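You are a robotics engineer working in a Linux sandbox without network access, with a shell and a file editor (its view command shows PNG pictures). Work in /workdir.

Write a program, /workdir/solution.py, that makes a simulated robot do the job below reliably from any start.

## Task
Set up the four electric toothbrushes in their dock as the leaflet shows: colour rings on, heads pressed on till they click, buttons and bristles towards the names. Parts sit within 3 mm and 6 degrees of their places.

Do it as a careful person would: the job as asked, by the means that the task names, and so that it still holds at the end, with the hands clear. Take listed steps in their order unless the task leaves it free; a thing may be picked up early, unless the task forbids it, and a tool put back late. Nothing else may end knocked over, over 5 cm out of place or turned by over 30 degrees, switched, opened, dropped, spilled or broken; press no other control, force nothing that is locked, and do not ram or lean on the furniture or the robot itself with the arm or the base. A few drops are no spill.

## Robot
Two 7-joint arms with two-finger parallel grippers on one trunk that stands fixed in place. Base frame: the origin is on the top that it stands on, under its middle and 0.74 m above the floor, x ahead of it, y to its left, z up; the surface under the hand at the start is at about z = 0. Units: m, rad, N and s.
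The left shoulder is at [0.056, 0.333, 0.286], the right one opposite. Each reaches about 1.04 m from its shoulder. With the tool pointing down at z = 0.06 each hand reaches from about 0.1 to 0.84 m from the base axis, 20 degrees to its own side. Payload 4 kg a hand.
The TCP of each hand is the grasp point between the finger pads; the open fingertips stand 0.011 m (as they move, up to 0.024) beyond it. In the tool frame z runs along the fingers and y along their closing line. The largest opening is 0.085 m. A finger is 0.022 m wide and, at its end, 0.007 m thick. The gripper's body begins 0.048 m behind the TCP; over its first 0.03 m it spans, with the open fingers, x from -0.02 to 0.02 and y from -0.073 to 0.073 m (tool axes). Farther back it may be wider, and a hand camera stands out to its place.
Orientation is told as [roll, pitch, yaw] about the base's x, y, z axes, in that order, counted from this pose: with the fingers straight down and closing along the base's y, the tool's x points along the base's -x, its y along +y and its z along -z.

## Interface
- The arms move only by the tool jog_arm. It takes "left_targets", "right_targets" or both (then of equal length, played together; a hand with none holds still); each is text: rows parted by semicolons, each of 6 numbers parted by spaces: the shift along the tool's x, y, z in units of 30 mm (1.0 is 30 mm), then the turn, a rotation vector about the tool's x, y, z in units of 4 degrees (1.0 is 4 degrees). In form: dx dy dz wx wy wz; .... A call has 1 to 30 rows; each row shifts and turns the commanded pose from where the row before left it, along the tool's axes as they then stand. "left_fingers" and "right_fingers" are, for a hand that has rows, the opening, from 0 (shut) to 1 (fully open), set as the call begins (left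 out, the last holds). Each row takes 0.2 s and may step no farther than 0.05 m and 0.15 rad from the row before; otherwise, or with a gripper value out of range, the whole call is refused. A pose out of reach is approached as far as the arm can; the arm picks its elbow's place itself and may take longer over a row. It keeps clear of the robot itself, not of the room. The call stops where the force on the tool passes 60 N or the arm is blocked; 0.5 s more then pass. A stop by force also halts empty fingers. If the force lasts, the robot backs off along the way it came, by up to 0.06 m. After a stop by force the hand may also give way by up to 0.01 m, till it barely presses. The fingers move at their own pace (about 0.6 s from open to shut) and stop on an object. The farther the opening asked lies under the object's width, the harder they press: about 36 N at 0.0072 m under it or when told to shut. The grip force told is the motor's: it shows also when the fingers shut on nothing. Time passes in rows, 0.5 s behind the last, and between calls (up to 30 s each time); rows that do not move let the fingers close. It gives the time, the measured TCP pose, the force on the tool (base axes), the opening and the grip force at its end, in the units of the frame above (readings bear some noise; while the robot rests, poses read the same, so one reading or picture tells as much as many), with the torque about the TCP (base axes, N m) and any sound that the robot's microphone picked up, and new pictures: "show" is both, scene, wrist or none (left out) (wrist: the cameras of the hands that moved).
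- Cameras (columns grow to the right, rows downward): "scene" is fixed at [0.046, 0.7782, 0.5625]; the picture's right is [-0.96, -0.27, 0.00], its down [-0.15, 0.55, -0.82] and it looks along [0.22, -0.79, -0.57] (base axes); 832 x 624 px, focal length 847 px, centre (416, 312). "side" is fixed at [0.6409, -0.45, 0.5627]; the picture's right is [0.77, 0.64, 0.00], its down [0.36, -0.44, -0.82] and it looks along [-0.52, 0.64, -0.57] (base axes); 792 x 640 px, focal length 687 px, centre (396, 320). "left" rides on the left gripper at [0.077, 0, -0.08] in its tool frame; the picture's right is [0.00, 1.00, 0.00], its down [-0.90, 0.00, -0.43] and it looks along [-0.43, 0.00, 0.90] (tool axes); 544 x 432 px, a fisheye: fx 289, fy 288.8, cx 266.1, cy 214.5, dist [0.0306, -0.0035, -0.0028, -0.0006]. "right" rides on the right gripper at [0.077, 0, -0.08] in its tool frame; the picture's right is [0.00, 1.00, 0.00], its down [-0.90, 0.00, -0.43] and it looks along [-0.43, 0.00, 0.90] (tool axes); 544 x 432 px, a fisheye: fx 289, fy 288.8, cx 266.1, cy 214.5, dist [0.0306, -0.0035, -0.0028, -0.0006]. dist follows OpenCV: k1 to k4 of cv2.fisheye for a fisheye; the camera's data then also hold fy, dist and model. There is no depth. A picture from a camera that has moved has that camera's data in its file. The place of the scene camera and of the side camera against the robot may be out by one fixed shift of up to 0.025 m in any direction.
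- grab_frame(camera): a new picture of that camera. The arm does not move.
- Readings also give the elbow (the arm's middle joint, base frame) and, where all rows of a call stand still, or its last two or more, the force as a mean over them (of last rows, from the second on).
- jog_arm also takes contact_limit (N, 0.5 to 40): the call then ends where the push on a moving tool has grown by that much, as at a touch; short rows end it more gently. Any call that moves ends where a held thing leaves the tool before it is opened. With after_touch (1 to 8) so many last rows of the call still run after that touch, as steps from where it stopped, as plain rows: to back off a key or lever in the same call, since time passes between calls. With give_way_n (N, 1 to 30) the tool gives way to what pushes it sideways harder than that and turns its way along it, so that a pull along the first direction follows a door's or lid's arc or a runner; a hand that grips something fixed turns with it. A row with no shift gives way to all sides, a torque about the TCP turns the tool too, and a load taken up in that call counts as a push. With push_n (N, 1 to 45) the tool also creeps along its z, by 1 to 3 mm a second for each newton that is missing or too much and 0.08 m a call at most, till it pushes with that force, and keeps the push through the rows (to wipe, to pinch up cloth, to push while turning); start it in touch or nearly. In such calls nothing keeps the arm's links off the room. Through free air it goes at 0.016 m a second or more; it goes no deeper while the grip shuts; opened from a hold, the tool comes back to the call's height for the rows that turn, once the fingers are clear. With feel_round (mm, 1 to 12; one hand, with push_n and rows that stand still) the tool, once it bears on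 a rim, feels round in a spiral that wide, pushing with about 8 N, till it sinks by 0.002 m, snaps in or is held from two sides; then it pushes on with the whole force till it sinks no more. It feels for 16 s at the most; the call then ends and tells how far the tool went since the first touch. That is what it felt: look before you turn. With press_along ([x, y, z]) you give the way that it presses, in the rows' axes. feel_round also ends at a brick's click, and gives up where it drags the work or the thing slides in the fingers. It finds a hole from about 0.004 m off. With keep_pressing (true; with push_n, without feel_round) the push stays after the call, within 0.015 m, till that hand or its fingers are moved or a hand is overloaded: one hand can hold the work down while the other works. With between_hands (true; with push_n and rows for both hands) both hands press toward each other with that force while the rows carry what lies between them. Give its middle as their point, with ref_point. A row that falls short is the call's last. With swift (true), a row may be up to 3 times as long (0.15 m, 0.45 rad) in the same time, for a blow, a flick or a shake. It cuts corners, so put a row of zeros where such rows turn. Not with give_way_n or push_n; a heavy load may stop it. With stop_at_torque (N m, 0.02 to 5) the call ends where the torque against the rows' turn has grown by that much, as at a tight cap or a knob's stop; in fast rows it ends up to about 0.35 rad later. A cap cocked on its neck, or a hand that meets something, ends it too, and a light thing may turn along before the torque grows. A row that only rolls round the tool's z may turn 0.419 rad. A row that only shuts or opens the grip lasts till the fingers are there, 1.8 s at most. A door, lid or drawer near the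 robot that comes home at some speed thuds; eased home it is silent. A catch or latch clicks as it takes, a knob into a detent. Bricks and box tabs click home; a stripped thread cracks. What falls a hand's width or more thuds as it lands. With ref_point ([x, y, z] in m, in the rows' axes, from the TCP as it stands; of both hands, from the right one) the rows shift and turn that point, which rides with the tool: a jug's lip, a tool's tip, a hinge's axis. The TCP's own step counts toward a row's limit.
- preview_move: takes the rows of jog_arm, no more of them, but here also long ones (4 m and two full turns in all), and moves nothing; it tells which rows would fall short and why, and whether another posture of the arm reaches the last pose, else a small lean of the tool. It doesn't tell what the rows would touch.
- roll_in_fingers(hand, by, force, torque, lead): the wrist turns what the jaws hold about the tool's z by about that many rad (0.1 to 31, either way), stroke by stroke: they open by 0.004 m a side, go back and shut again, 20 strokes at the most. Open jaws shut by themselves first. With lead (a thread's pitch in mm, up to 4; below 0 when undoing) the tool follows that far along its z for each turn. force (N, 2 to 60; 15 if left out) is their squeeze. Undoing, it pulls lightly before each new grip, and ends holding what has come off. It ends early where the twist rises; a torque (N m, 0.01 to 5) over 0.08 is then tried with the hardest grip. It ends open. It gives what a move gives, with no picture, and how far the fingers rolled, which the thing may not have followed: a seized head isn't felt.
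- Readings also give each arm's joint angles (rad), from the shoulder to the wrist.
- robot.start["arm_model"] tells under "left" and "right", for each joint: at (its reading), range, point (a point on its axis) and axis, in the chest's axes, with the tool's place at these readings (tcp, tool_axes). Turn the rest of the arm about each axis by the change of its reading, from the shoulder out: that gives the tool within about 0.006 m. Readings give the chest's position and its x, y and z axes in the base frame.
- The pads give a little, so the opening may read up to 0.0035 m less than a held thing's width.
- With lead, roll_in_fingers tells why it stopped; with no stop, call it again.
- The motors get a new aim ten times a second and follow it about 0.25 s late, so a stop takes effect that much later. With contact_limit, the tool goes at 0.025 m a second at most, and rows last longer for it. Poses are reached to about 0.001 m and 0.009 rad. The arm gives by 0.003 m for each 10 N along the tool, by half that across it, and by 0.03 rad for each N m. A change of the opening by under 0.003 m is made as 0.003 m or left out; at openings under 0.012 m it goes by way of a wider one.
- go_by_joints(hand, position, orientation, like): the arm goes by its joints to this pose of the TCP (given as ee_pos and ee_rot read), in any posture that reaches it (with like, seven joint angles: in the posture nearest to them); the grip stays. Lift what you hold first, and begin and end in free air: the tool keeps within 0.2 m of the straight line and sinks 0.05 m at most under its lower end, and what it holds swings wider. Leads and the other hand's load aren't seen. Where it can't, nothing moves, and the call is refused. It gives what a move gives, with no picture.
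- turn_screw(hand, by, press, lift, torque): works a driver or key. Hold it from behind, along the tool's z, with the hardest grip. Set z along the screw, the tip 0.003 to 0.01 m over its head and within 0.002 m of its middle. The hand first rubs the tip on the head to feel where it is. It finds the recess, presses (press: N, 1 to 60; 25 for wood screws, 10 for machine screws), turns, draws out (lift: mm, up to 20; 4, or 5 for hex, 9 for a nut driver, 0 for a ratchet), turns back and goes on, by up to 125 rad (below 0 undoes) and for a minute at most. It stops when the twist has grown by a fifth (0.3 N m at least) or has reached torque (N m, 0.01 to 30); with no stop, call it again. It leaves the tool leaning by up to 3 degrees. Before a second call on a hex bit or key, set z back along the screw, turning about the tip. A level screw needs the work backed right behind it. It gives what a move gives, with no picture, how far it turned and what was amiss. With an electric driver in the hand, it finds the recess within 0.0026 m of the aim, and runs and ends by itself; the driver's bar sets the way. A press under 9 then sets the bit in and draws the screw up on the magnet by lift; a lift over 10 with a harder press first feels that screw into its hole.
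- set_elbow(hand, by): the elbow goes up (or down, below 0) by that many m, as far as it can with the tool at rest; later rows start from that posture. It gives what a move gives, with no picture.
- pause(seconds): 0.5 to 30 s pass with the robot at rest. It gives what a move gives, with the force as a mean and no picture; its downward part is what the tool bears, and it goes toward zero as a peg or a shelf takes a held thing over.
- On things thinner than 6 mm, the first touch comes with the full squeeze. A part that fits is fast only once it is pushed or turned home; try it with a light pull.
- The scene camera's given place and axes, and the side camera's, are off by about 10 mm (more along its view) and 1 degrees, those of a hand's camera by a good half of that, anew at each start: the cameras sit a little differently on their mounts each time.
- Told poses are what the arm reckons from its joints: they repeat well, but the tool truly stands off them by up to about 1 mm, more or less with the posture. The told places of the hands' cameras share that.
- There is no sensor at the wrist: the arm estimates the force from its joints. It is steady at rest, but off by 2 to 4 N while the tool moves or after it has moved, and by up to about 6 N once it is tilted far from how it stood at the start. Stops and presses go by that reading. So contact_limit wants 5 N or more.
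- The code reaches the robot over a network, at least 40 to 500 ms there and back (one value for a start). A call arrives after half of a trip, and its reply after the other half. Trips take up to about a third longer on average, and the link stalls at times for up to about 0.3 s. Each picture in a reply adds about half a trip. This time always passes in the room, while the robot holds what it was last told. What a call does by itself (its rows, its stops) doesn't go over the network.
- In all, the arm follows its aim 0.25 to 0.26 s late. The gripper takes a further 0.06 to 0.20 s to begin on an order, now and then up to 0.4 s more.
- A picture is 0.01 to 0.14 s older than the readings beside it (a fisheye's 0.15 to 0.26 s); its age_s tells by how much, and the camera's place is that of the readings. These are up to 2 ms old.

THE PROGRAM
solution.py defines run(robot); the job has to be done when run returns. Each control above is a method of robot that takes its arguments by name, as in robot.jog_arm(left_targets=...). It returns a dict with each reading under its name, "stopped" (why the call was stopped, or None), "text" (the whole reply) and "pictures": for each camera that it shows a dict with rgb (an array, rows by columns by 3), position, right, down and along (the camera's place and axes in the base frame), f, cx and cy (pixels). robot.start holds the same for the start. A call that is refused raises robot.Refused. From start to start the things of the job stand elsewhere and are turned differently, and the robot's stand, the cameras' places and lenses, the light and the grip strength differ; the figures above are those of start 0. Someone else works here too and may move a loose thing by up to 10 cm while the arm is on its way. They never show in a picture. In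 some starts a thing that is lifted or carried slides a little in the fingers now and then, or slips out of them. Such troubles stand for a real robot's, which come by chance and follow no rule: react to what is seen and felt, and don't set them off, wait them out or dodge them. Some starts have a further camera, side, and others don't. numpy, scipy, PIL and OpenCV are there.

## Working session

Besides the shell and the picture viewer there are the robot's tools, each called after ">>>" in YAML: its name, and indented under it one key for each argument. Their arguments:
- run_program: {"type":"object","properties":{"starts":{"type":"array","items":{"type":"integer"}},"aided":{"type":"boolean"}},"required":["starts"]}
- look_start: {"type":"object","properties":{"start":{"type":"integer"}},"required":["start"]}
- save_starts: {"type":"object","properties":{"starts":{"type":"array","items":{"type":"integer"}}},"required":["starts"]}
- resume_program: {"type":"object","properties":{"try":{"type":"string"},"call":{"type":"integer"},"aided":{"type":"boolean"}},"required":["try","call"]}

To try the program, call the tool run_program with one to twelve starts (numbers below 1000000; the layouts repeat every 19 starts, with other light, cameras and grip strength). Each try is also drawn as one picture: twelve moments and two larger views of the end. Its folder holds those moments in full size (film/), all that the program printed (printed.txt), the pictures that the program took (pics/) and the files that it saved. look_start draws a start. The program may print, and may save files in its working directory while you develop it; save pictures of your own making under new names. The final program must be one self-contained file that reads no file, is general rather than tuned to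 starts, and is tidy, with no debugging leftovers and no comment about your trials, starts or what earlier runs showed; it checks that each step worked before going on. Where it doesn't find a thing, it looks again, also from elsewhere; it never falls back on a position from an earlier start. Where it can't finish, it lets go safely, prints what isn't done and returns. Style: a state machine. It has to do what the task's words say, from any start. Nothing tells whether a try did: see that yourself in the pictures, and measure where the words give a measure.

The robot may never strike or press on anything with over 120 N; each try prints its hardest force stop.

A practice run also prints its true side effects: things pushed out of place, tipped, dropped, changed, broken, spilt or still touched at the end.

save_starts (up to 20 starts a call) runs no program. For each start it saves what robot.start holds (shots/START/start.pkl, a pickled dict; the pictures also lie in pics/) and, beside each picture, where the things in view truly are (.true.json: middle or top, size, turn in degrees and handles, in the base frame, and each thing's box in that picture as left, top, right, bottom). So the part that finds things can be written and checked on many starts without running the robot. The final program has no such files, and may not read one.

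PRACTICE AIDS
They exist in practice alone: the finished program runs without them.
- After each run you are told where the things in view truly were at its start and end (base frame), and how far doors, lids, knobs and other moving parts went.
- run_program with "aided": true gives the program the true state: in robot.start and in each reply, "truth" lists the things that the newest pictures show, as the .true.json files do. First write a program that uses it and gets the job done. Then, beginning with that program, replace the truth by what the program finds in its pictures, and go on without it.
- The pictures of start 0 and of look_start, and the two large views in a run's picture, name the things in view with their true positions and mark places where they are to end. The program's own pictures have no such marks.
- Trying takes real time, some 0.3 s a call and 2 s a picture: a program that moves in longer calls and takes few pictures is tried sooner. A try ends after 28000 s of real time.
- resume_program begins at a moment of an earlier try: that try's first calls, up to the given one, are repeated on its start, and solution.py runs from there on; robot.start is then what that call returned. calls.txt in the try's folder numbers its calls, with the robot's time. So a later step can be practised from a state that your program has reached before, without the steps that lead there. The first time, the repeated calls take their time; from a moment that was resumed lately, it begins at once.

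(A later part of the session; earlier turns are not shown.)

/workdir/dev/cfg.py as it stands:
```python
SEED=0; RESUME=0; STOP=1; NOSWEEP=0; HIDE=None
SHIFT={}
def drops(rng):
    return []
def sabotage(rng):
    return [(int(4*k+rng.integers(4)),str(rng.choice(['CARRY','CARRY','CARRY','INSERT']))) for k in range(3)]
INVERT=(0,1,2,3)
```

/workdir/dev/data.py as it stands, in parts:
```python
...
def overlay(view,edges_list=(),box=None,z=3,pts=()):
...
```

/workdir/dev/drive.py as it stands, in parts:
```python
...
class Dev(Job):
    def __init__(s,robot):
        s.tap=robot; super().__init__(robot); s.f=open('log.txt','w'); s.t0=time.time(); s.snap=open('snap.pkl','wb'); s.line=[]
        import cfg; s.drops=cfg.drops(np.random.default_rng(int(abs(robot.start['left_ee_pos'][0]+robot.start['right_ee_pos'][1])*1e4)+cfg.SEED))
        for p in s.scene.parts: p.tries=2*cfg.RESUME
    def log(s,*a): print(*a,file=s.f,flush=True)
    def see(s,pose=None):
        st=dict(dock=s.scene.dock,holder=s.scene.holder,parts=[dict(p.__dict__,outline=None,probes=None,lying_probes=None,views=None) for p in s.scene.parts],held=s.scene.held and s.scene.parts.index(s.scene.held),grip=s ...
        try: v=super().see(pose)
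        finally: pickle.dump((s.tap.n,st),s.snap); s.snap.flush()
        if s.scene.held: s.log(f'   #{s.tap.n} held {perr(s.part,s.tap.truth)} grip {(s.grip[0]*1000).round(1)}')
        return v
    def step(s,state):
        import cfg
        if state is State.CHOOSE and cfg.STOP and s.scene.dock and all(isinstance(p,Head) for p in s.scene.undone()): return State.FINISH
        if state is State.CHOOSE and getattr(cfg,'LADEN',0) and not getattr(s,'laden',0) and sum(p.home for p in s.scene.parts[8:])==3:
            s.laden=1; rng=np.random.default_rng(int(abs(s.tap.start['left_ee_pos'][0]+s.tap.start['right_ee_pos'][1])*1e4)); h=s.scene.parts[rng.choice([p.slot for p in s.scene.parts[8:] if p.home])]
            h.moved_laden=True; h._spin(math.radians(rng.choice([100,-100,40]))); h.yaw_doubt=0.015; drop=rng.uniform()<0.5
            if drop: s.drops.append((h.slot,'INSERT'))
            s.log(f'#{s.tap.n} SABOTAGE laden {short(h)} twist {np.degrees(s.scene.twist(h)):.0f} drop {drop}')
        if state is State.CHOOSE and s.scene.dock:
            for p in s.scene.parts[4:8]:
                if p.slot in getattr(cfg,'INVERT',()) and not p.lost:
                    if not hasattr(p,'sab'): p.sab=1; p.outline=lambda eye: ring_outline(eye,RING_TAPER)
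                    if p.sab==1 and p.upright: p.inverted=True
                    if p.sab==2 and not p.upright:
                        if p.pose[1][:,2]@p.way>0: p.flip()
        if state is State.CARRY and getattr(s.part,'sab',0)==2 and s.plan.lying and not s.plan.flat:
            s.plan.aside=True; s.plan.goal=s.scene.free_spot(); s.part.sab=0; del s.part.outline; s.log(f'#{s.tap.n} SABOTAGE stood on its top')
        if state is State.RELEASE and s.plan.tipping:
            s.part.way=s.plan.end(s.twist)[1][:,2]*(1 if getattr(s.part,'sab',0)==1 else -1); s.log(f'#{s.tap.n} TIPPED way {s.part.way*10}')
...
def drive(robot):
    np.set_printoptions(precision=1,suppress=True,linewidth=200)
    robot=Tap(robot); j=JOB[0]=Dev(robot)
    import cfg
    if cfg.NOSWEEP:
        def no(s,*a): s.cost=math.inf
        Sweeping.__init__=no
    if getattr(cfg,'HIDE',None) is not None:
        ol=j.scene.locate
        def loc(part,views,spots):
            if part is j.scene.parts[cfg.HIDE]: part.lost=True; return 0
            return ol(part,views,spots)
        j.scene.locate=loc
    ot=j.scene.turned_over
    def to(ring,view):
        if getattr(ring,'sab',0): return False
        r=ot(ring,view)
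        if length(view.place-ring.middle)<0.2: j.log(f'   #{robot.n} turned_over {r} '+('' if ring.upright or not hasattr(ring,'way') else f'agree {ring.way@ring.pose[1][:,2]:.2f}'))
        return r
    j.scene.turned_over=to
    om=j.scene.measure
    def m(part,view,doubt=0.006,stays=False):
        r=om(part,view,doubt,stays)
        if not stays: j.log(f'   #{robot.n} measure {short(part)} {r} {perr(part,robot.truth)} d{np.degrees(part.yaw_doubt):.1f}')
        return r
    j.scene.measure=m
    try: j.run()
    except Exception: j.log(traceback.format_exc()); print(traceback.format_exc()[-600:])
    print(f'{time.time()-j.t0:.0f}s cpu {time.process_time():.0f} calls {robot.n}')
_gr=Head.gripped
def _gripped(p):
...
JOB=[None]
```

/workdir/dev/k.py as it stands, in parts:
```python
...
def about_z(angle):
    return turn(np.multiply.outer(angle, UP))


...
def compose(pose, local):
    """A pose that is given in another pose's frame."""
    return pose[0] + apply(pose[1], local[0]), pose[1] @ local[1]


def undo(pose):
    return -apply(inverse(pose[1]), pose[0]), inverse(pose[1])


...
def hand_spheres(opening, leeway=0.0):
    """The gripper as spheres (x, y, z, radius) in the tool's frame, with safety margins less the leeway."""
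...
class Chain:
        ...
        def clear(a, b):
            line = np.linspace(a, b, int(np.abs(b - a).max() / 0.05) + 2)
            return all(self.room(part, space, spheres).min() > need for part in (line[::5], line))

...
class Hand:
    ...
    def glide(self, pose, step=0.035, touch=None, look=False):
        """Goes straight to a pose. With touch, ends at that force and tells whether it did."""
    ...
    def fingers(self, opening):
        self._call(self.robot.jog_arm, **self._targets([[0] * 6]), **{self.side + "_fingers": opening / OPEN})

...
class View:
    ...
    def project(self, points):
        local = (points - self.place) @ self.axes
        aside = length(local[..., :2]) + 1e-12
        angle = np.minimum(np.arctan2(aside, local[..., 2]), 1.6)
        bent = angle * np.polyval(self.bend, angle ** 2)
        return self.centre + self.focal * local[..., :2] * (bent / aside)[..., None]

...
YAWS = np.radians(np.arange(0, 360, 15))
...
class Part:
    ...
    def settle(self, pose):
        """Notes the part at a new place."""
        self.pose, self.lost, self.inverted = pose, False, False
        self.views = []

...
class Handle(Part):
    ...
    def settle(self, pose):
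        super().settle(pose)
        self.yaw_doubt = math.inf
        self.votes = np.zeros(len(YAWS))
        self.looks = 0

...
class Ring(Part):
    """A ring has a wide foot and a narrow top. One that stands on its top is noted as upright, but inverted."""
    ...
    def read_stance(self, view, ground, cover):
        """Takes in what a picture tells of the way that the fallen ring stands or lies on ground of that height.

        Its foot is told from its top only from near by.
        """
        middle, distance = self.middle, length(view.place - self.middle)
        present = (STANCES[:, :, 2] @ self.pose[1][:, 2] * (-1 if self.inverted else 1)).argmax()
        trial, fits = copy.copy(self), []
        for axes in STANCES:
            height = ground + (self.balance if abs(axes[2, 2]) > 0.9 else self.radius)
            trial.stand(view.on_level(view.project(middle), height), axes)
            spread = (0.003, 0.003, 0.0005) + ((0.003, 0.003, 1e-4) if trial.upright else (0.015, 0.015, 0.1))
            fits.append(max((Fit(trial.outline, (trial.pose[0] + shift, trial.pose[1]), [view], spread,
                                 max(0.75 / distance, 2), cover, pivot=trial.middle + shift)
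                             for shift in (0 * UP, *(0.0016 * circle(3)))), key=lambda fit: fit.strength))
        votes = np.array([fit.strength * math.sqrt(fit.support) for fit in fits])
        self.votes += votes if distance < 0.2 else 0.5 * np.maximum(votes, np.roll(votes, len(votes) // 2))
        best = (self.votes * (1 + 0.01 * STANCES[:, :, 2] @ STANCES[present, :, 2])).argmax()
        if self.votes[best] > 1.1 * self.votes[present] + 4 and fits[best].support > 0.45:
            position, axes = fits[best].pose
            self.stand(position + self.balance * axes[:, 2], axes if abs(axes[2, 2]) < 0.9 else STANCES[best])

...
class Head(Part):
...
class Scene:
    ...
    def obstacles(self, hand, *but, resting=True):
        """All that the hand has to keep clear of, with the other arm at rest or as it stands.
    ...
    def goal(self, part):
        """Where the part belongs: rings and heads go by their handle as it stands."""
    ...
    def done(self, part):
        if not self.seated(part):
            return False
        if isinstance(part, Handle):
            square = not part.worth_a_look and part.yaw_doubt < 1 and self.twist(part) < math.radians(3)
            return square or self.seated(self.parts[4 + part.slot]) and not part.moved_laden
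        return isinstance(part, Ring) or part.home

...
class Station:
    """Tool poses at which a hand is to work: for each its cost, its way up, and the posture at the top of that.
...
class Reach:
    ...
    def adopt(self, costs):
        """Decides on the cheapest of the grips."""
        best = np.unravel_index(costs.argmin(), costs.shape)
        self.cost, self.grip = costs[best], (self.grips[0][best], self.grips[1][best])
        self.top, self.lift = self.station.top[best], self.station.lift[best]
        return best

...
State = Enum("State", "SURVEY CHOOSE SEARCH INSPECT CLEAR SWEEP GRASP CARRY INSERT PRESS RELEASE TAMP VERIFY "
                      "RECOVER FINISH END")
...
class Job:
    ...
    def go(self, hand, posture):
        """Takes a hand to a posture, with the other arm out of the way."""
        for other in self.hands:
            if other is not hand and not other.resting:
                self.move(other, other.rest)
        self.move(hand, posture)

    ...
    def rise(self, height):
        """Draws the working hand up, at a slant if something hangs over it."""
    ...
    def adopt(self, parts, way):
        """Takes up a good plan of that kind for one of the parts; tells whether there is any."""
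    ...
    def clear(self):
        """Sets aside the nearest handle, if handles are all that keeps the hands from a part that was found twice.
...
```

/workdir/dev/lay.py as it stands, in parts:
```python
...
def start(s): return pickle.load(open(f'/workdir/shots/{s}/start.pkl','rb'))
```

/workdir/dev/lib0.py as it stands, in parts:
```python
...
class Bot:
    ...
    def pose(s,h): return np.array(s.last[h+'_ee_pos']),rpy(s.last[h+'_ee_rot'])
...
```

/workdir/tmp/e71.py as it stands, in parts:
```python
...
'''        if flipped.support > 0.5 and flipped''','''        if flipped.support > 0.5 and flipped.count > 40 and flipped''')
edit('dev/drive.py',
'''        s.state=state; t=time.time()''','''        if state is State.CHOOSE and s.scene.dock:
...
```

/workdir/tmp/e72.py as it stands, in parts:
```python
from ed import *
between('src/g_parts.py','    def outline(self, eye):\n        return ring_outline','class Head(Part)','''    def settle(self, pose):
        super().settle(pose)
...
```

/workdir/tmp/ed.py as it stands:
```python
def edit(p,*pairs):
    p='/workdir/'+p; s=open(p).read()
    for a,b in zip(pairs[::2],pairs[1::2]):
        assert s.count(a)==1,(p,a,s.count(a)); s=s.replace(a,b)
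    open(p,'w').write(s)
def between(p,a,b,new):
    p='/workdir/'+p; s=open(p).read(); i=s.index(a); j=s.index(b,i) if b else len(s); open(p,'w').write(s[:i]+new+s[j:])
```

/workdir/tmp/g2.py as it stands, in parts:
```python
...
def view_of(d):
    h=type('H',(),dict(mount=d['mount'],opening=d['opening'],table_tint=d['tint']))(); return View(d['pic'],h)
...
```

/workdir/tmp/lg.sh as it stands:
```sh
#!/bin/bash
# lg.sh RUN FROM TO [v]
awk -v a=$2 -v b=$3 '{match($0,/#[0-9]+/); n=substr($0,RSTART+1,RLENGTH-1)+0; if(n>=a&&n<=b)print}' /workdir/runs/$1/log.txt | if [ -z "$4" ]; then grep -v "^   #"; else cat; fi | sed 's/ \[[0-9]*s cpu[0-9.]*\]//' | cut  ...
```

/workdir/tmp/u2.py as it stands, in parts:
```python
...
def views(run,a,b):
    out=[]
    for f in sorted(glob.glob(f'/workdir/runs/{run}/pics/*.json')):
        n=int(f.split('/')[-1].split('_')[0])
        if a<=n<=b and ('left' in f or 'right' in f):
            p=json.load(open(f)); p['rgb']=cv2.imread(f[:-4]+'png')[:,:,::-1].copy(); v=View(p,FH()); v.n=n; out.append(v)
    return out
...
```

```bash
cd /workdir/tmp; cat > g14.py <<'EOF'
from g2 import *
EP={}
for d in D:
    if not d['held'] and d['truth']['centre'][2]<0.04: EP.setdefault((d['run'],d['slot'],tuple(d['truth']['centre']),d['truth']['tilt']),[]).append(d)
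def lab(r): return 'I' if r.inverted else 'U' if r.upright else f'{np.degrees(math.atan2(r.pose[1][1,2],r.pose[1][0,2]))%360:.0f}'
def one(k):
    r=Ring(k[1]); r.settle(EP[k][0]['pose']); out=[]
    for d in EP[k]:
        v=view_of(d)
        if k[3]<10 and r.upright: r.pose=d['pose']
        r.read_stance(v,0.02*(k[2][2]>0.02),None); out.append(lab(r))
    return k,EP[k][0]['n'],out,r.votes[0]/max(r.votes[1:].max(),1e-9)
if __name__=='__main__':
    with Pool(2) as P: R=P.map(one,list(EP),1)
    print(len(R),np.percentile([r[3] for r in R if r[0][3]<10],[0,5,10,50,90]))
    for k,n,out,q in R:
        if k[3]>10 or set(out)!={'U'} or q<1.05: print(k,n,out,round(q,2))
EOF
export OPENBLAS_NUM_THREADS=1; time python g14.py
```

```text
74 [0.4  1.24 1.41 1.97 2.38]
('028_start78', 0, (0.451, -0.235, 0.004), 180) 454 ['I', 'I'] 0.54
('028_start79', 0, (0.285, -0.111, 0.008), 95) 183 ['9', '9'] 0.4
('028_start79', 0, (0.283, -0.101, 0.008), 95) 200 ['129', '107', '120'] 0.62
('028_start79', 3, (0.397, -0.18, 0.008), 95) 326 ['213'] 0.37
('028_start79', 3, (0.405, -0.181, 0.008), 95) 340 ['214'] 0.37
('028_start79', 3, (0.388, -0.137, 0.008), 95) 414 ['243', '243', '243'] 0.36
('028_start80', 3, (0.061, -0.27, 0.004), 180) 405 ['U', 'I', 'I'] 0.77
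('032_start86', 2, (0.104, -0.033, 0.004), 0) 181 ['180', '180'] 0.78
('035_start127', 1, (0.078, 0.024, 0.004), 0) 94 ['183', '183'] 0.4
('037_start130', 0, (0.122, -0.022, 0.004), 0) 128 ['U', 'U'] 0.93
real	0m50.713s
user	1m33.135s
sys	0m0.494s
```

```bash
cd /workdir/tmp; cat > g15.py <<'EOF'
from g14 import *
ims=[]
for k,e in EP.items():
    if (k[0],e[0]['n']) in (('032_start86',181),('035_start127',94),('037_start130',128)):
        for d in e:
            v=view_of(d); x,y=v.project(np.array(k[2])).astype(int); ims.append(overlay(v,[],box=(x-50,y-50,x+50,y+50),z=2,pts=[v.project(d['pose'][0]+0.004*UP)[None]]))
cv2.imwrite('v1.png',np.hstack(ims))
EOF
python g15.py
```

```text
(no output)
```

View /workdir/tmp/v1.png

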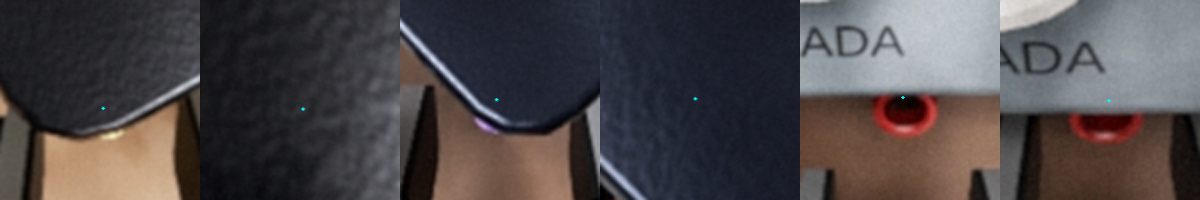

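```bash
cd /workdir/tmp; cat > e73.py <<'EOF'
from ed import *
edit('src/g_parts.py',"+ 4 and fits[best].support > 0.45:","+ 4 and fits[best].count > max(25, 0.45 * fits[best].shown):")
between('dev/drive.py','    ot=j.scene.turned_over','    om=j.scene.measure','')
edit('dev/drive.py',
"if p.slot in getattr(cfg,'INVERT',()) and not p.lost:","if s.kind=='invert' and p.slot==s.victim and not p.lost:",
"        for p in s.scene.parts: p.tries=2*cfg.RESUME\n","""        for p in s.scene.parts: p.tries=2*cfg.RESUME
        s.kind=None
        for n,kind in enumerate(getattr(cfg,'KINDS',())):
            try: os.mkdir(f'/workdir/tmp/kinds/{n}'); s.kind,s.victim=kind,n%4; break
            except FileExistsError: pass
            except OSError: n=int(abs(robot.start['left_ee_pos'][0])*1e4); s.kind,s.victim=cfg.KINDS[n%len(cfg.KINDS)],n%4; break
        s.log('#0 KIND',s.kind,getattr(s,'victim',None)); s.wedged=0
""",
"        if state is State.CHOOSE and s.scene.dock:\n","""        if s.kind and state is State.CHOOSE and s.scene.dock:
            v=s.scene.parts[4+s.victim]; s.state=state
            if s.scene.done(v) and v.home and all(map(s.scene.done,s.scene.parts[:4])): return State.FINISH
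            if s.kind=='wedge' and not s.wedged and not v.lost and s.adopt([v],Removal): return State.GRASP
        if s.kind=='wedge' and not s.wedged and state is State.CARRY and s.part is s.scene.parts[4+s.victim]:
            s.wedged=1; hand=s.hand; goal=compose(s.scene.dock,(np.array([0.06*(s.victim%3-1),0.009,0.037]),np.eye(3))); tools=compose((goal[0],about_z(YAWS)),undo(s.grip))
            st=Station(hand,tools,np.ones(24,bool),0.037,s.scene.obstacles(hand),hand_spheres(0.03)); i=st.cost.argmin()
            s.go(hand,st.top[i]); hand.glide((tools[0][i],tools[1][i]),step=0.02); hand.fingers(0.03); s.scene.held=None; s.part.pose=goal; s.part.lost=True; s.views.clear(); s.rise(0.1)
            s.log(f'#{s.tap.n} SABOTAGE wedge'); return State.CHOOSE
        if state is State.CHOOSE and s.scene.dock:
""",
"_gr=Head.gripped","""_rs=Ring.read_stance
def _read(p,view,ground,cover):
    if getattr(p,'sab',0): return
    _rs(p,view,ground,cover); j=JOB[0]; j.log(f'   #{j.tap.n} stance inv {p.inverted} axis {p.pose[1][:,2]*10} best {p.votes.argmax()} {np.sort(p.votes)[::-1][:6]}')
Ring.read_stance=_read
_gr=Head.gripped""")
EOF
python e73.py; cd ..; cat src/*.py > dev/k.py; awk 'length>120{print FILENAME": "FNR}' src/*.py; rm -rf tmp/kinds; mkdir tmp/kinds; sed -i '/^INVERT/d; s/STOP=1/STOP=0/' dev/cfg.py; echo "KINDS=['invert','wedge','invert','wedge','invert','wedge']" >> dev/cfg.py; cd dev; python -c "import drive"; cat ../solution.py
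```

```text
import sys
sys.path.insert(0,'/workdir/dev')
from drive import drive
def run(robot): drive(robot)
```

>>> run_program:
  starts: [162,163,164,169,171,172]
  aided: true

```text
start 162: the program ran to its end; ended at 1562 s after 698 calls; force stops 0; side effects: none; picture: runs/063_start162/film.png
truly, at the start (base frame, m): toothbrush dock middle [0.208, 0.109, 0.017], turned -88.0 degrees; black toothbrush handle middle [0.299, 0.362, 0.085], turned -45.0 degrees; red brush ring middle [0.056, 0.175, 0.004], turned -2.0 degrees; white toothbrush handle middle [0.255, 0.288, 0.085], turned -83.0 degrees; purple brush ring middle [0.305, 0.156, 0.004], turned -179.0 degrees; pink toothbrush handle middle [0.153, 0.313, 0.085], turned -69.0 degrees; yellow brush ring middle [0.104, -0.033, 0.004], turned 176.0 degrees; green toothbrush handle middle [0.135, 0.397, 0.085], turned -112.0 degrees; blue brush ring middle [0.111, 0.102, 0.004], turned 69.0 degrees; fresh brush head middle [0.258, -0.068, 0.05], turned -98.0 degrees; fresh brush head middle [0.252, -0.107, 0.05], turned -98.0 degrees; fresh brush head middle [0.247, -0.147, 0.05], turned -98.0 degrees; fresh brush head middle [0.241, -0.186, 0.05], turned -98.0 degrees; leaflet middle [0.486, 0.12, 0.133], turned -78.0 degrees; brush head holder middle [0.252, -0.127, 0.014], turned -98.0 degrees
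truly, at the end (base frame, m): toothbrush dock middle [0.208, 0.109, 0.017], turned -88.0 degrees; black toothbrush handle middle [0.213, 0.199, 0.105], turned -88.0 degrees; red brush ring middle [0.213, 0.199, 0.164], turned 0.0 degrees; white toothbrush handle middle [0.214, 0.139, 0.105], turned -88.0 degrees; purple brush ring middle [0.216, 0.139, 0.167], turned 73.0 degrees; pink toothbrush handle middle [0.217, 0.08, 0.105], turned -89.0 degrees; yellow brush ring middle [0.217, 0.079, 0.164], turned 118.0 degrees; green toothbrush handle middle [0.218, 0.019, 0.105], turned -89.0 degrees; blue brush ring middle [0.218, 0.02, 0.164], turned -5.0 degrees; fresh brush head middle [0.258, -0.068, 0.05], turned -98.0 degrees; fresh brush head middle [0.252, -0.107, 0.05], turned -98.0 degrees; fresh brush head middle [0.247, -0.147, 0.05], turned -98.0 degrees; fresh brush head middle [0.211, 0.199, 0.208], turned -89.0 degrees
truly, parts that move: ninth socket switch turns from -7 (shut) to 7 (open) degrees: -7 at the start, -7 to -7 on the way, -7 at the end; tenth socket switch turns from -7 (shut) to 7 (open) degrees: 7 at the start, 7 to 7 on the way, 7 at the end
#85 Trouble in GRASP: stopped in row 4 (right hand): the held thing left the tool; the commanded pose is now the measured one
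#393 Trouble in GRASP: the purple ring is not as it was
#458 Trouble in GRASP: the purple ring is not as it was
#490 Trouble in GRASP: the purple ring is not as it was
#533 Trouble in CARRY: the purple ring cannot be put down as it is held
#550 Trouble in GRASP: the purple ring is not as it was
#579 Trouble in GRASP: the purple ring is not as it was
#593 Trouble in CARRY: the purple ring cannot be put down as it is held
#636 Trouble in GRASP: the purple ring is not as it was
Not done: head of the white brush, head of the pink brush, head of the green brush
1592s cpu 228 calls 698

start 163: the program ran to its end; ended at 835 s after 331 calls; force stops 0; side effects: none; picture: runs/063_start163/film.png
truly, at the start (base frame, m): toothbrush dock middle [0.216, 0.009, 0.017], turned 136.0 degrees; black toothbrush handle middle [0.076, 0.214, 0.085], turned -106.0 degrees; red brush ring middle [0.07, -0.182, 0.004], turned 9.0 degrees; white toothbrush handle middle [0.282, 0.181, 0.085], turned -136.0 degrees; purple brush ring middle [0.295, -0.149, 0.004], turned -130.0 degrees; pink toothbrush handle middle [0.198, 0.206, 0.085], turned -65.0 degrees; yellow brush ring middle [0.297, -0.401, 0.004], turned 67.0 degrees; green toothbrush handle middle [0.276, 0.257, 0.085], turned -108.0 degrees; blue brush ring middle [0.321, -0.339, 0.004], turned -176.0 degrees; fresh brush head middle [0.201, -0.157, 0.05], turned -95.0 degrees; fresh brush head middle [0.198, -0.197, 0.05], turned -95.0 degrees; fresh brush head middle [0.195, -0.237, 0.05], turned -95.0 degrees; fresh brush head middle [0.191, -0.277, 0.05], turned -95.0 degrees; snake plant middle [0.595, -0.54, 0.25], turned -90.0 degrees; leaflet middle [0.49, 0.077, 0.133], turned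 -91.0 degrees; brush head holder middle [0.198, -0.217, 0.014], turned -95.0 degrees
truly, at the end (base frame, m): toothbrush dock middle [0.216, 0.009, 0.017], turned 136.0 degrees; black toothbrush handle middle [0.274, -0.059, 0.105], turned 134.0 degrees; red brush ring middle [0.273, -0.059, 0.164], turned -21.0 degrees; white toothbrush handle middle [0.232, -0.018, 0.105], turned 137.0 degrees; purple brush ring middle [0.232, -0.018, 0.164], turned -129.0 degrees; pink toothbrush handle middle [0.188, 0.024, 0.105], turned 137.0 degrees; yellow brush ring middle [0.286, 0.161, 0.008], turned -142.0 degrees; green toothbrush handle middle [0.146, 0.067, 0.105], turned 135.0 degrees; blue brush ring middle [0.321, -0.339, 0.004], turned -176.0 degrees; fresh brush head middle [0.201, -0.157, 0.05], turned -95.0 degrees; fresh brush head middle [0.198, -0.197, 0.05], turned -95.0 degrees; fresh brush head middle [0.195, -0.237, 0.05], turned -95.0 degrees; fresh brush head middle [0.191, -0.277, 0.05], turned -95.0 degrees; leaflet middle [0.49, 0.077, 0.133], turned -91.0 degrees
#93 Trouble in GRASP: stopped in row 6 (right hand): the held thing left the tool; the commanded pose is now the measured one
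#260 Trouble in GRASP: stopped in row 8 (left hand): the held thing left the tool; the commanded pose is now the measured one
#301 Trouble in GRASP: the yellow ring is not plain to see
Traceback (most recent call last):
  File "/workdir/dev/drive.py", line 102, in drive
    try: j.run()
         ~~~~~^^
  File "/workdir/dev/k.py", line 2127, in run
    state = self.step(state)
  File "/workdir/dev/drive.py", line 61, in step
    if p.pose[1][:,2]@p.way>0: p.flip()
                               ^^^^^^
AttributeError: 'Ring' object has no attribute 'flip'

923s cpu 159 calls 331

start 164: the program ran to its end; ended at 409 s after 170 calls; force stops 0; side effects: none; picture: runs/063_start164/film.png
truly, at the start (base frame, m): toothbrush dock middle [0.377, -0.141, 0.017], turned 125.0 degrees; black toothbrush handle middle [0.159, 0.051, 0.085], turned -32.0 degrees; red brush ring middle [0.294, -0.238, 0.004], turned -66.0 degrees; white toothbrush handle middle [0.232, -0.048, 0.085], turned -92.0 degrees; purple brush ring middle [0.201, -0.097, 0.004], turned 84.0 degrees; pink toothbrush handle middle [0.174, -0.161, 0.085], turned 7.0 degrees; yellow brush ring middle [0.198, -0.307, 0.004], turned -37.0 degrees; green toothbrush handle middle [0.111, -0.039, 0.085], turned -27.0 degrees; blue brush ring middle [0.574, -0.304, 0.004], turned 88.0 degrees; fresh brush head middle [0.356, -0.412, 0.05], turned -15.0 degrees; fresh brush head middle [0.395, -0.423, 0.05], turned -15.0 degrees; fresh brush head middle [0.433, -0.433, 0.05], turned -15.0 degrees; fresh brush head middle [0.472, -0.444, 0.05], turned -15.0 degrees; leaflet middle [0.55, -0.043, 0.133], turned -44.0 degrees; brush head holder middle [0.415, -0.426, 0.014], turned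 -15.0 degrees; ninth socket switch middle [0.964, -0.104, 0.287], turned to -7.0 degrees (shut -7.0, open 7.0)
truly, at the end (base frame, m): toothbrush dock middle [0.377, -0.141, 0.017], turned 125.0 degrees; black toothbrush handle middle [0.421, -0.219, 0.105], turned 127.0 degrees; red brush ring middle [0.211, 0.053, 0.008], turned -138.0 degrees; white toothbrush handle middle [0.387, -0.17, 0.105], turned 126.0 degrees; purple brush ring middle [0.201, -0.097, 0.004], turned 84.0 degrees; pink toothbrush handle middle [0.353, -0.12, 0.105], turned 124.0 degrees; yellow brush ring middle [0.198, -0.307, 0.004], turned -37.0 degrees; green toothbrush handle middle [0.318, -0.071, 0.105], turned 125.0 degrees; blue brush ring middle [0.574, -0.304, 0.004], turned 88.0 degrees; fresh brush head middle [0.356, -0.412, 0.05], turned -15.0 degrees; fresh brush head middle [0.395, -0.423, 0.05], turned -15.0 degrees; fresh brush head middle [0.433, -0.433, 0.05], turned -15.0 degrees; fresh brush head middle [0.472, -0.444, 0.05], turned -15.0 degrees; leaflet middle [0.55, -0.043, 0.133], turned -44.0 degrees
truly, parts that move: ninth socket switch turns from -7 (shut) to 7 (open) degrees: -7 at the start, -7 to -7 on the way, -7 at the end
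Traceback (most recent call last):
  File "/workdir/dev/drive.py", line 102, in drive
    try: j.run()
         ~~~~~^^
  File "/workdir/dev/k.py", line 2127, in run
    state = self.step(state)
  File "/workdir/dev/drive.py", line 61, in step
    if p.pose[1][:,2]@p.way>0: p.flip()
                               ^^^^^^
AttributeError: 'Ring' object has no attribute 'flip'

505s cpu 69 calls 170

start 169: the program ran to its end; ended at 450 s after 176 calls; force stops 0; side effects: none; picture: runs/063_start169/film.png
truly, at the start (base frame, m): toothbrush dock middle [0.277, -0.238, 0.017], turned 99.0 degrees; black toothbrush handle middle [0.073, -0.204, 0.085], turned 4.0 degrees; red brush ring middle [0.227, -0.398, 0.004], turned -15.0 degrees; white toothbrush handle middle [0.227, -0.04, 0.085], turned -35.0 degrees; purple brush ring middle [0.564, -0.253, 0.004], turned -81.0 degrees; pink toothbrush handle middle [0.09, -0.084, 0.085], turned 26.0 degrees; yellow brush ring middle [0.585, -0.376, 0.004], turned -106.0 degrees; green toothbrush handle middle [0.151, -0.128, 0.085], turned -75.0 degrees; blue brush ring middle [0.341, -0.521, 0.004], turned -126.0 degrees; fresh brush head middle [0.429, -0.331, 0.05], turned -46.0 degrees; fresh brush head middle [0.456, -0.36, 0.05], turned -46.0 degrees; fresh brush head middle [0.484, -0.389, 0.05], turned -46.0 degrees; fresh brush head middle [0.512, -0.418, 0.05], turned -46.0 degrees; leaflet middle [0.461, 0.076, 0.133], turned -43.0 degrees; brush head holder middle [0.472, -0.373, 0.014], turned -46.0 degrees; ninth socket switch middle [0.964, -0.104, 0.287], turned to -7.0 degrees (shut -7.0, open 7.0)
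truly, at the end (base frame, m): toothbrush dock middle [0.277, -0.238, 0.017], turned 99.0 degrees; black toothbrush handle middle [0.282, -0.327, 0.105], turned 96.0 degrees; red brush ring middle [0.282, -0.327, 0.164], turned -149.0 degrees; white toothbrush handle middle [0.273, -0.269, 0.105], turned 99.0 degrees; purple brush ring middle [0.564, -0.253, 0.004], turned -81.0 degrees; pink toothbrush handle middle [0.265, -0.209, 0.105], turned 100.0 degrees; yellow brush ring middle [0.585, -0.376, 0.004], turned -106.0 degrees; green toothbrush handle middle [0.255, -0.15, 0.105], turned 98.0 degrees; blue brush ring middle [0.341, -0.521, 0.004], turned -126.0 degrees; fresh brush head middle [0.429, -0.331, 0.05], turned -46.0 degrees; fresh brush head middle [0.456, -0.36, 0.05], turned -46.0 degrees; fresh brush head middle [0.484, -0.389, 0.05], turned -46.0 degrees; fresh brush head middle [0.512, -0.418, 0.05], turned -46.0 degrees
truly, parts that move: ninth socket switch turns from -7 (shut) to 7 (open) degrees: -7 at the start, -7 to -7 on the way, -7 at the end
Not done: purple ring, yellow ring, blue ring, head of the black brush, head of the white brush, head of the pink brush, head of the green brush
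533s cpu 79 calls 176

start 171: the program ran to its end; ended at 1417 s after 598 calls; force stops 0; side effects: none; picture: runs/063_start171/film.png
truly, at the start (base frame, m): toothbrush dock middle [0.289, 0.225, 0.017], turned -171.0 degrees; black toothbrush handle middle [0.152, 0.419, 0.085], turned -41.0 degrees; red brush ring middle [0.183, -0.172, 0.004], turned 162.0 degrees; white toothbrush handle middle [0.328, 0.351, 0.085], turned -123.0 degrees; purple brush ring middle [0.242, 0.081, 0.004], turned 161.0 degrees; pink toothbrush handle middle [0.151, 0.335, 0.085], turned -19.0 degrees; yellow brush ring middle [0.298, -0.219, 0.004], turned 1.0 degrees; green toothbrush handle middle [0.38, 0.344, 0.085], turned -80.0 degrees; blue brush ring middle [0.303, 0.082, 0.004], turned 50.0 degrees; fresh brush head middle [0.197, 0.012, 0.05], turned -81.0 degrees; fresh brush head middle [0.203, -0.028, 0.05], turned -81.0 degrees; fresh brush head middle [0.209, -0.067, 0.05], turned -81.0 degrees; fresh brush head middle [0.215, -0.107, 0.05], turned -81.0 degrees; brush head holder middle [0.208, -0.047, 0.014], turned -81.0 degrees; leaflet middle [0.594, 0.145, 0.133], turned -91.0 degrees
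truly, at the end (base frame, m): toothbrush dock middle [0.287, 0.226, 0.017], turned -170.0 degrees; black toothbrush handle middle [0.377, 0.234, 0.105], turned -169.0 degrees; red brush ring middle [0.377, 0.233, 0.164], turned 178.0 degrees; white toothbrush handle middle [0.318, 0.224, 0.105], turned -169.0 degrees; purple brush ring middle [0.317, 0.225, 0.164], turned -115.0 degrees; pink toothbrush handle middle [0.259, 0.212, 0.105], turned -169.0 degrees; yellow brush ring middle [0.258, 0.213, 0.164], turned -79.0 degrees; green toothbrush handle middle [0.2, 0.202, 0.105], turned -170.0 degrees; blue brush ring middle [0.2, 0.202, 0.164], turned 125.0 degrees; fresh brush head middle [0.197, 0.012, 0.05], turned -81.0 degrees; fresh brush head middle [0.203, -0.028, 0.05], turned -81.0 degrees; fresh brush head middle [0.209, -0.067, 0.05], turned -81.0 degrees; fresh brush head middle [0.215, -0.107, 0.05], turned -81.0 degrees
truly, parts that move: ninth socket switch turns from -7 (shut) to 7 (open) degrees: -7 at the start, -7 to -7 on the way, -7 at the end; tenth socket switch turns from -7 (shut) to 7 (open) degrees: 7 at the start, 7 to 7 on the way, 7 at the end
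#386 Trouble in SWEEP: the blue ring is not plain to see
#568 Trouble in GRASP: something is not where it was
Not done: head of the black brush, head of the white brush, head of the pink brush, head of the green brush
1465s cpu 221 calls 598

start 172: the program ran to its end; ended at 3130 s after 1036 calls; force stops 0; side effects: none; picture: runs/063_start172/film.png
truly, at the start (base frame, m): toothbrush dock middle [0.18, 0.149, 0.017], turned -171.0 degrees; black toothbrush handle middle [0.122, 0.25, 0.085], turned -93.0 degrees; red brush ring middle [0.352, -0.232, 0.004], turned 35.0 degrees; white toothbrush handle middle [0.279, 0.266, 0.085], turned -104.0 degrees; purple brush ring middle [0.163, -0.034, 0.004], turned 107.0 degrees; pink toothbrush handle middle [0.206, 0.303, 0.085], turned -52.0 degrees; yellow brush ring middle [0.151, -0.298, 0.004], turned 59.0 degrees; green toothbrush handle middle [0.188, 0.407, 0.085], turned -72.0 degrees; blue brush ring middle [0.171, 0.004, 0.004], turned -53.0 degrees; fresh brush head middle [0.226, -0.08, 0.05], turned -84.0 degrees; fresh brush head middle [0.231, -0.12, 0.05], turned -84.0 degrees; fresh brush head middle [0.235, -0.16, 0.05], turned -84.0 degrees; fresh brush head middle [0.239, -0.2, 0.05], turned -84.0 degrees; leaflet middle [0.534, 0.027, 0.133], turned -72.0 degrees; snake plant middle [0.645, -0.44, 0.25], turned -90.0 degrees; ninth socket switch middle [0.809, -0.305, 0.287], turned to -7.0 degrees (shut -7.0, open 7.0)
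truly, at the end (base frame, m): toothbrush dock middle [0.178, 0.154, 0.017], turned -172.0 degrees; black toothbrush handle middle [0.268, 0.16, 0.105], turned -172.0 degrees; red brush ring middle [0.269, 0.16, 0.164], turned -153.0 degrees; white toothbrush handle middle [0.209, 0.151, 0.105], turned -171.0 degrees; purple brush ring middle [0.139, 0.098, 0.008], turned 3.0 degrees; pink toothbrush handle middle [0.149, 0.143, 0.105], turned -173.0 degrees; yellow brush ring middle [0.149, 0.142, 0.164], turned 20.0 degrees; green toothbrush handle middle [0.09, 0.134, 0.105], turned -171.0 degrees; blue brush ring middle [0.09, 0.134, 0.164], turned -73.0 degrees; fresh brush head middle [0.149, 0.145, 0.207], turned -171.0 degrees; fresh brush head middle [0.268, 0.162, 0.207], turned -172.0 degrees; fresh brush head middle [0.235, -0.16, 0.05], turned -84.0 degrees; fresh brush head middle [0.09, 0.136, 0.206], turned -171.0 degrees
truly, parts that move: ninth socket switch turns from -7 (shut) to 7 (open) degrees: -7 at the start, -7 to -7 on the way, -7 at the end; tenth socket switch turns from -7 (shut) to 7 (open) degrees: 7 at the start, 7 to 7 on the way, 7 at the end
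#261 Trouble in SWEEP: the purple ring is not as it was
#482 Trouble in SWEEP: the purple ring is not plain to see
#556 Trouble in SWEEP: the purple ring is not plain to see
#589 Trouble in SWEEP: the purple ring is not plain to see
#668 Trouble in GRASP: the purple ring is not as it was
#675 Trouble in SWEEP: the purple ring is not as it was
#705 Trouble in SWEEP: the purple ring is not as it was
#743 Trouble in SWEEP: the purple ring is not plain to see
#986 Trouble in INSERT: the head of the green brush does not go in
Not done: purple ring, head of the white brush
3148s cpu 733 calls 1036
```

```bash
cd /workdir; cp dev/solution_060.py solution.py; cp -r src src_bak14; cd tmp; f(){ W=170 ./lg.sh $1 $2 $3 v | grep -v "held\|CARRY Ri. *$\|RECOVER\| measure\|CHOOSE ... *$\|GRASP ... *$\|INSPECT\|CARRY Ha\|INSERT Ha" | awk '{ if ($2=="SEARCH"||$2=="SURVEY") {o=$1" "$2" "$3; for(i=4;i<=NF;i++) if (index($i,$3)==1) o=o" "$i; print o} else if ($2=="stance") {print substr($0,4,62)} else print}' | cut -c1-100; }; head -1 ../runs/063_start162/log.txt; f 063_start162 215 700 | head -120
```

```text
#0 KIND wedge 1
#218-221 RELEASE Ha1 (0,2,0,0°)
#226-226 CHOOSE Ha3 right cost 0.3 pitch 0 rise 0.19 aside False
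#244-247 RELEASE Ha3 (0,2,-0,0°)
#252-252 CHOOSE Ri0 right cost 0.9 pitch 15 rise 0.21 aside False
#265-270 INSERT Ri0 gap 0.0 F [-2.   1.   1.1]
#270-273 RELEASE Ri0 (-1,2,0)
#273-273 CHOOSE Ri2 right cost 2.6 pitch 15 rise 0.21 aside False
#286-291 INSERT Ri2 gap 2.2 F [-0.3 -0.1  2.1]
#291-294 RELEASE Ri2 (0,1,-0)
#294-294 CHOOSE Ri3 right cost 0.3 pitch 0 rise 0.21 aside False
#307-312 INSERT Ri3 gap 0.6 F [-1.6  0.2  2.2]
#312-315 RELEASE Ri3 (-0,-0,-0)
#315-315 CLEAR Ri1 
#315-345 SEARCH Ri1 Ri1(-0,0,-0)
#345-345 CLEAR Ha2 left cost 1.3 pitch 0 rise 0.19 aside True
#363-366 RELEASE Ha2 (-3,0,0,-0°)
#366-369 SEARCH Ha2 Ha2(0,-0,0,-165°)
#369-371 SEARCH Ri2 Ri2(0,-1,0)
#371-371 CHOOSE Ri1 right cost 11.1 pitch 43 rise 0.19 aside None
#377 stance inv False axis [-0. -0. 10.] best 0 [14.6 14.6 13.
#379 stance inv False axis [-0. -0. 10.] best 0 [64.2 46.3 43.
#371-383 SWEEP Ri1 stroke [88.   2.4  0. ]
#383-388 SEARCH Ri1 Ri1(-1,-0,0,tilt180/0)
#388-388 CHOOSE Ri1 right cost 1.7 pitch 0 rise 0.21 aside True
#391 stance inv False axis [ 0.  0. 10.] best 0 [48.1 48.1 26.
#393 stance inv True axis [ 0.  0. 10.] best 13 [171.3 107.4  
#388-393 GRASP Ri1 TROUBLE the purple ring is not as it was
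#395-395 CHOOSE Ri1 right cost 1.3 pitch 15 rise 0.21 aside True
#398 stance inv True axis [-0. -0. 10.] best 13 [209.3 145.4 1
#400 stance inv True axis [-0. -0. 10.] best 13 [333.7 207.6 1
#403 stance inv True axis [-0.  0. 10.] best 13 [460.2 275.6 1
#408-413 INSERT Ri1 gap -0.2 F [-0.5  1.7  1.3]
#413-416 RELEASE Ri1 ?
#416-419 SEARCH Ri1 Ri1?
#427-427 CHOOSE Ha2 right cost 1.1 pitch 0 rise 0.21 aside False
#445-448 RELEASE Ha2 ?
#453-453 CHOOSE Ri1 right cost 0.7 pitch 0 rise 0.21 aside False
#456 stance inv False axis [ 0.  0. 10.] best 0 [36.8 36.8 23.
#458 stance inv True axis [ 0.  0. 10.] best 13 [167.4 111.   
#453-458 GRASP Ri1 TROUBLE the purple ring is not as it was
#460-460 CHOOSE Ri1 right cost 2.4 pitch 45 rise 0.21 aside True
#464 stance inv True axis [-0. -0. 10.] best 13 [220.1 163.8  
#466 stance inv True axis [-0. -0. 10.] best 13 [299.  214.7 1
#469 stance inv True axis [-0. -0. 10.] best 13 [374.3 257.3 1
#476-481 INSERT Ri1 gap 2.3 F [0.3 1.2 2.3]
#481 TIPPED way [-4.9  8.4 -2.2]
#481-484 RELEASE Ri1 (-5,10,4,tilt95/0)
#484-487 SEARCH Ri1 Ri1(-0,-0,-4,tilt95/0)
#487-487 CHOOSE Ri1 right cost 0.5 pitch 0 rise 0.21 aside False
#490 stance inv False axis [-5.1  8.6 -0.9] best 9 [24.7 24.7 
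#487-490 GRASP Ri1 TROUBLE the purple ring is not as it was
#492-492 CHOOSE Ri1 right cost 0.8 pitch 1L rise 0.20 aside True
#495 stance inv False axis [-5.   8.3  2.4] best 9 [43.7 43.7 
#497 stance inv False axis [-4.9  8.3  2.7] best 9 [127.6  96.
#500 stance inv False axis [-5.2  8.5 -0.9] best 9 [197.1 159.
#505-510 INSERT Ri1 gap -0.5 F [ 1.  -0.4  1.1]
#510-513 RELEASE Ri1 (13,29,1,tilt95/96)
#513-518 SEARCH Ri1 Ri1(-0,1,1,tilt95/95)
#518-518 CHOOSE Ri1 left cost 4.9 pitch 40L rise 0.20 aside False
#524 stance inv False axis [ 3.2  9.4 -0.8] best 6 [17.5 17.5 
#526 stance inv False axis [ 1.7  9.8 -0.7] best 7 [59.9 59.9 
#529 stance inv False axis [ 1.2  9.9 -0.4] best 7 [104.9 100.
#536-541 INSERT Ri1 gap -0.1 F [-2.2 -1.3  3.1]
#541-544 RELEASE Ri1 (-1,0,1,tilt95/91)
#544-547 SEARCH Ri1 Ri1(-1,-2,-4,tilt95/0)
#547-547 CHOOSE Ri1 left cost 1.5 pitch 15 rise 0.21 aside False
#550 stance inv False axis [ 4.6  8.8 -0.9] best 5 [23.2 23.2 
#547-550 GRASP Ri1 TROUBLE the purple ring is not as it was
#552-552 CHOOSE Ri1 left cost 0.5 pitch 5L rise 0.20 aside True
#555 stance inv False axis [ 4.4  8.9 -0.9] best 5 [45.4 45.4 
#557 stance inv False axis [ 3.7  9.3 -0.9] best 6 [116.5  98.
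#560 stance inv False axis [ 3.4  9.4 -0.8] best 6 [194.6 177.
#565-570 INSERT Ri1 gap -0.2 F [-1.7 -0.4  5.6]
#570-573 RELEASE Ri1 (1,-1,1,tilt95/95)
#573-576 SEARCH Ri1 Ri1(2,0,0,tilt95/94)
#576-576 CHOOSE Ri1 left cost 0.7 pitch 4L rise 0.20 aside True
#579 stance inv False axis [ 3.5  9.3 -0.8] best 5 [22.3 22.3 
#576-579 GRASP Ri1 TROUBLE the purple ring is not as it was
#581-581 CHOOSE Ri1 left cost 6.4 pitch 39L rise 0.20 aside False
#584 stance inv False axis [ 3.3  9.4 -0.8] best 5 [36.8 36.8 
#586 stance inv False axis [ 3.3  9.4 -0.8] best 19 [86.4 83.4
#589 stance inv False axis [ 3.1  9.5 -0.1] best 6 [129.5 124.
#596-601 INSERT Ri1 gap -0.3 F [-2.1 -1.6  0.6]
#601-604 RELEASE Ri1 (-1,0,1,tilt95/94)
#604-607 SEARCH Ri1 Ri1(1,-1,1,tilt95/95)
#607-607 CHOOSE Ri1 left cost 0.5 pitch 10L rise 0.20 aside True
#610 stance inv False axis [ 0.8  9.9 -0.9] best 6 [25.3 25.3 
#612 stance inv False axis [ 1.9  9.7 -1.7] best 5 [129.  128.
#615 stance inv False axis [ 2.7  9.6 -1. ] best 5 [210.6 206.
#620-625 INSERT Ri1 gap -0.5 F [-2.  -1.8  1.5]
#625-628 RELEASE Ri1 (0,1,1,tilt95/95)
#628-631 SEARCH Ri1 Ri1(-5,-0,-4,tilt95/0)
#631-631 CHOOSE Ri1 left cost 1.2 pitch 15 rise 0.21 aside False
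#634 stance inv False axis [ 0. -0. 10.] best 12 [20.  20.  18
#636 stance inv False axis [ 9.2 -3.7 -0.8] best 24 [80.  59. 
#631-636 GRASP Ri1 TROUBLE the purple ring is not as it was
#638-638 CHOOSE Ri1 right cost 7.5 pitch 40L rise 0.20 aside False
#644 stance inv False axis [ 9.1 -4.1 -0.8] best 24 [112.4  84
#646 stance inv False axis [ 9.2 -3.8 -0.9] best 24 [194.3 168
#649 stance inv False axis [ 8.9 -4.4 -0.9] best 24 [255.8 223
#654-659 INSERT Ri1 gap 7.6 F [-0.1  2.5  0.9]
#659-662 RELEASE Ri1 (1,1,-3,tilt25/0)
#662-662 CHOOSE He0 left cost 3.9 pitch 0 rise 0.20 aside False
#677-678 CARRY He0 
#678-683 INSERT He0 gap 13.0 F [-0.7  1.2  1.5]
#683-693 PRESS He0 home True
#693-696 RELEASE He0 (0,0,-2,0°)
#696-698 FINISH He0 
```

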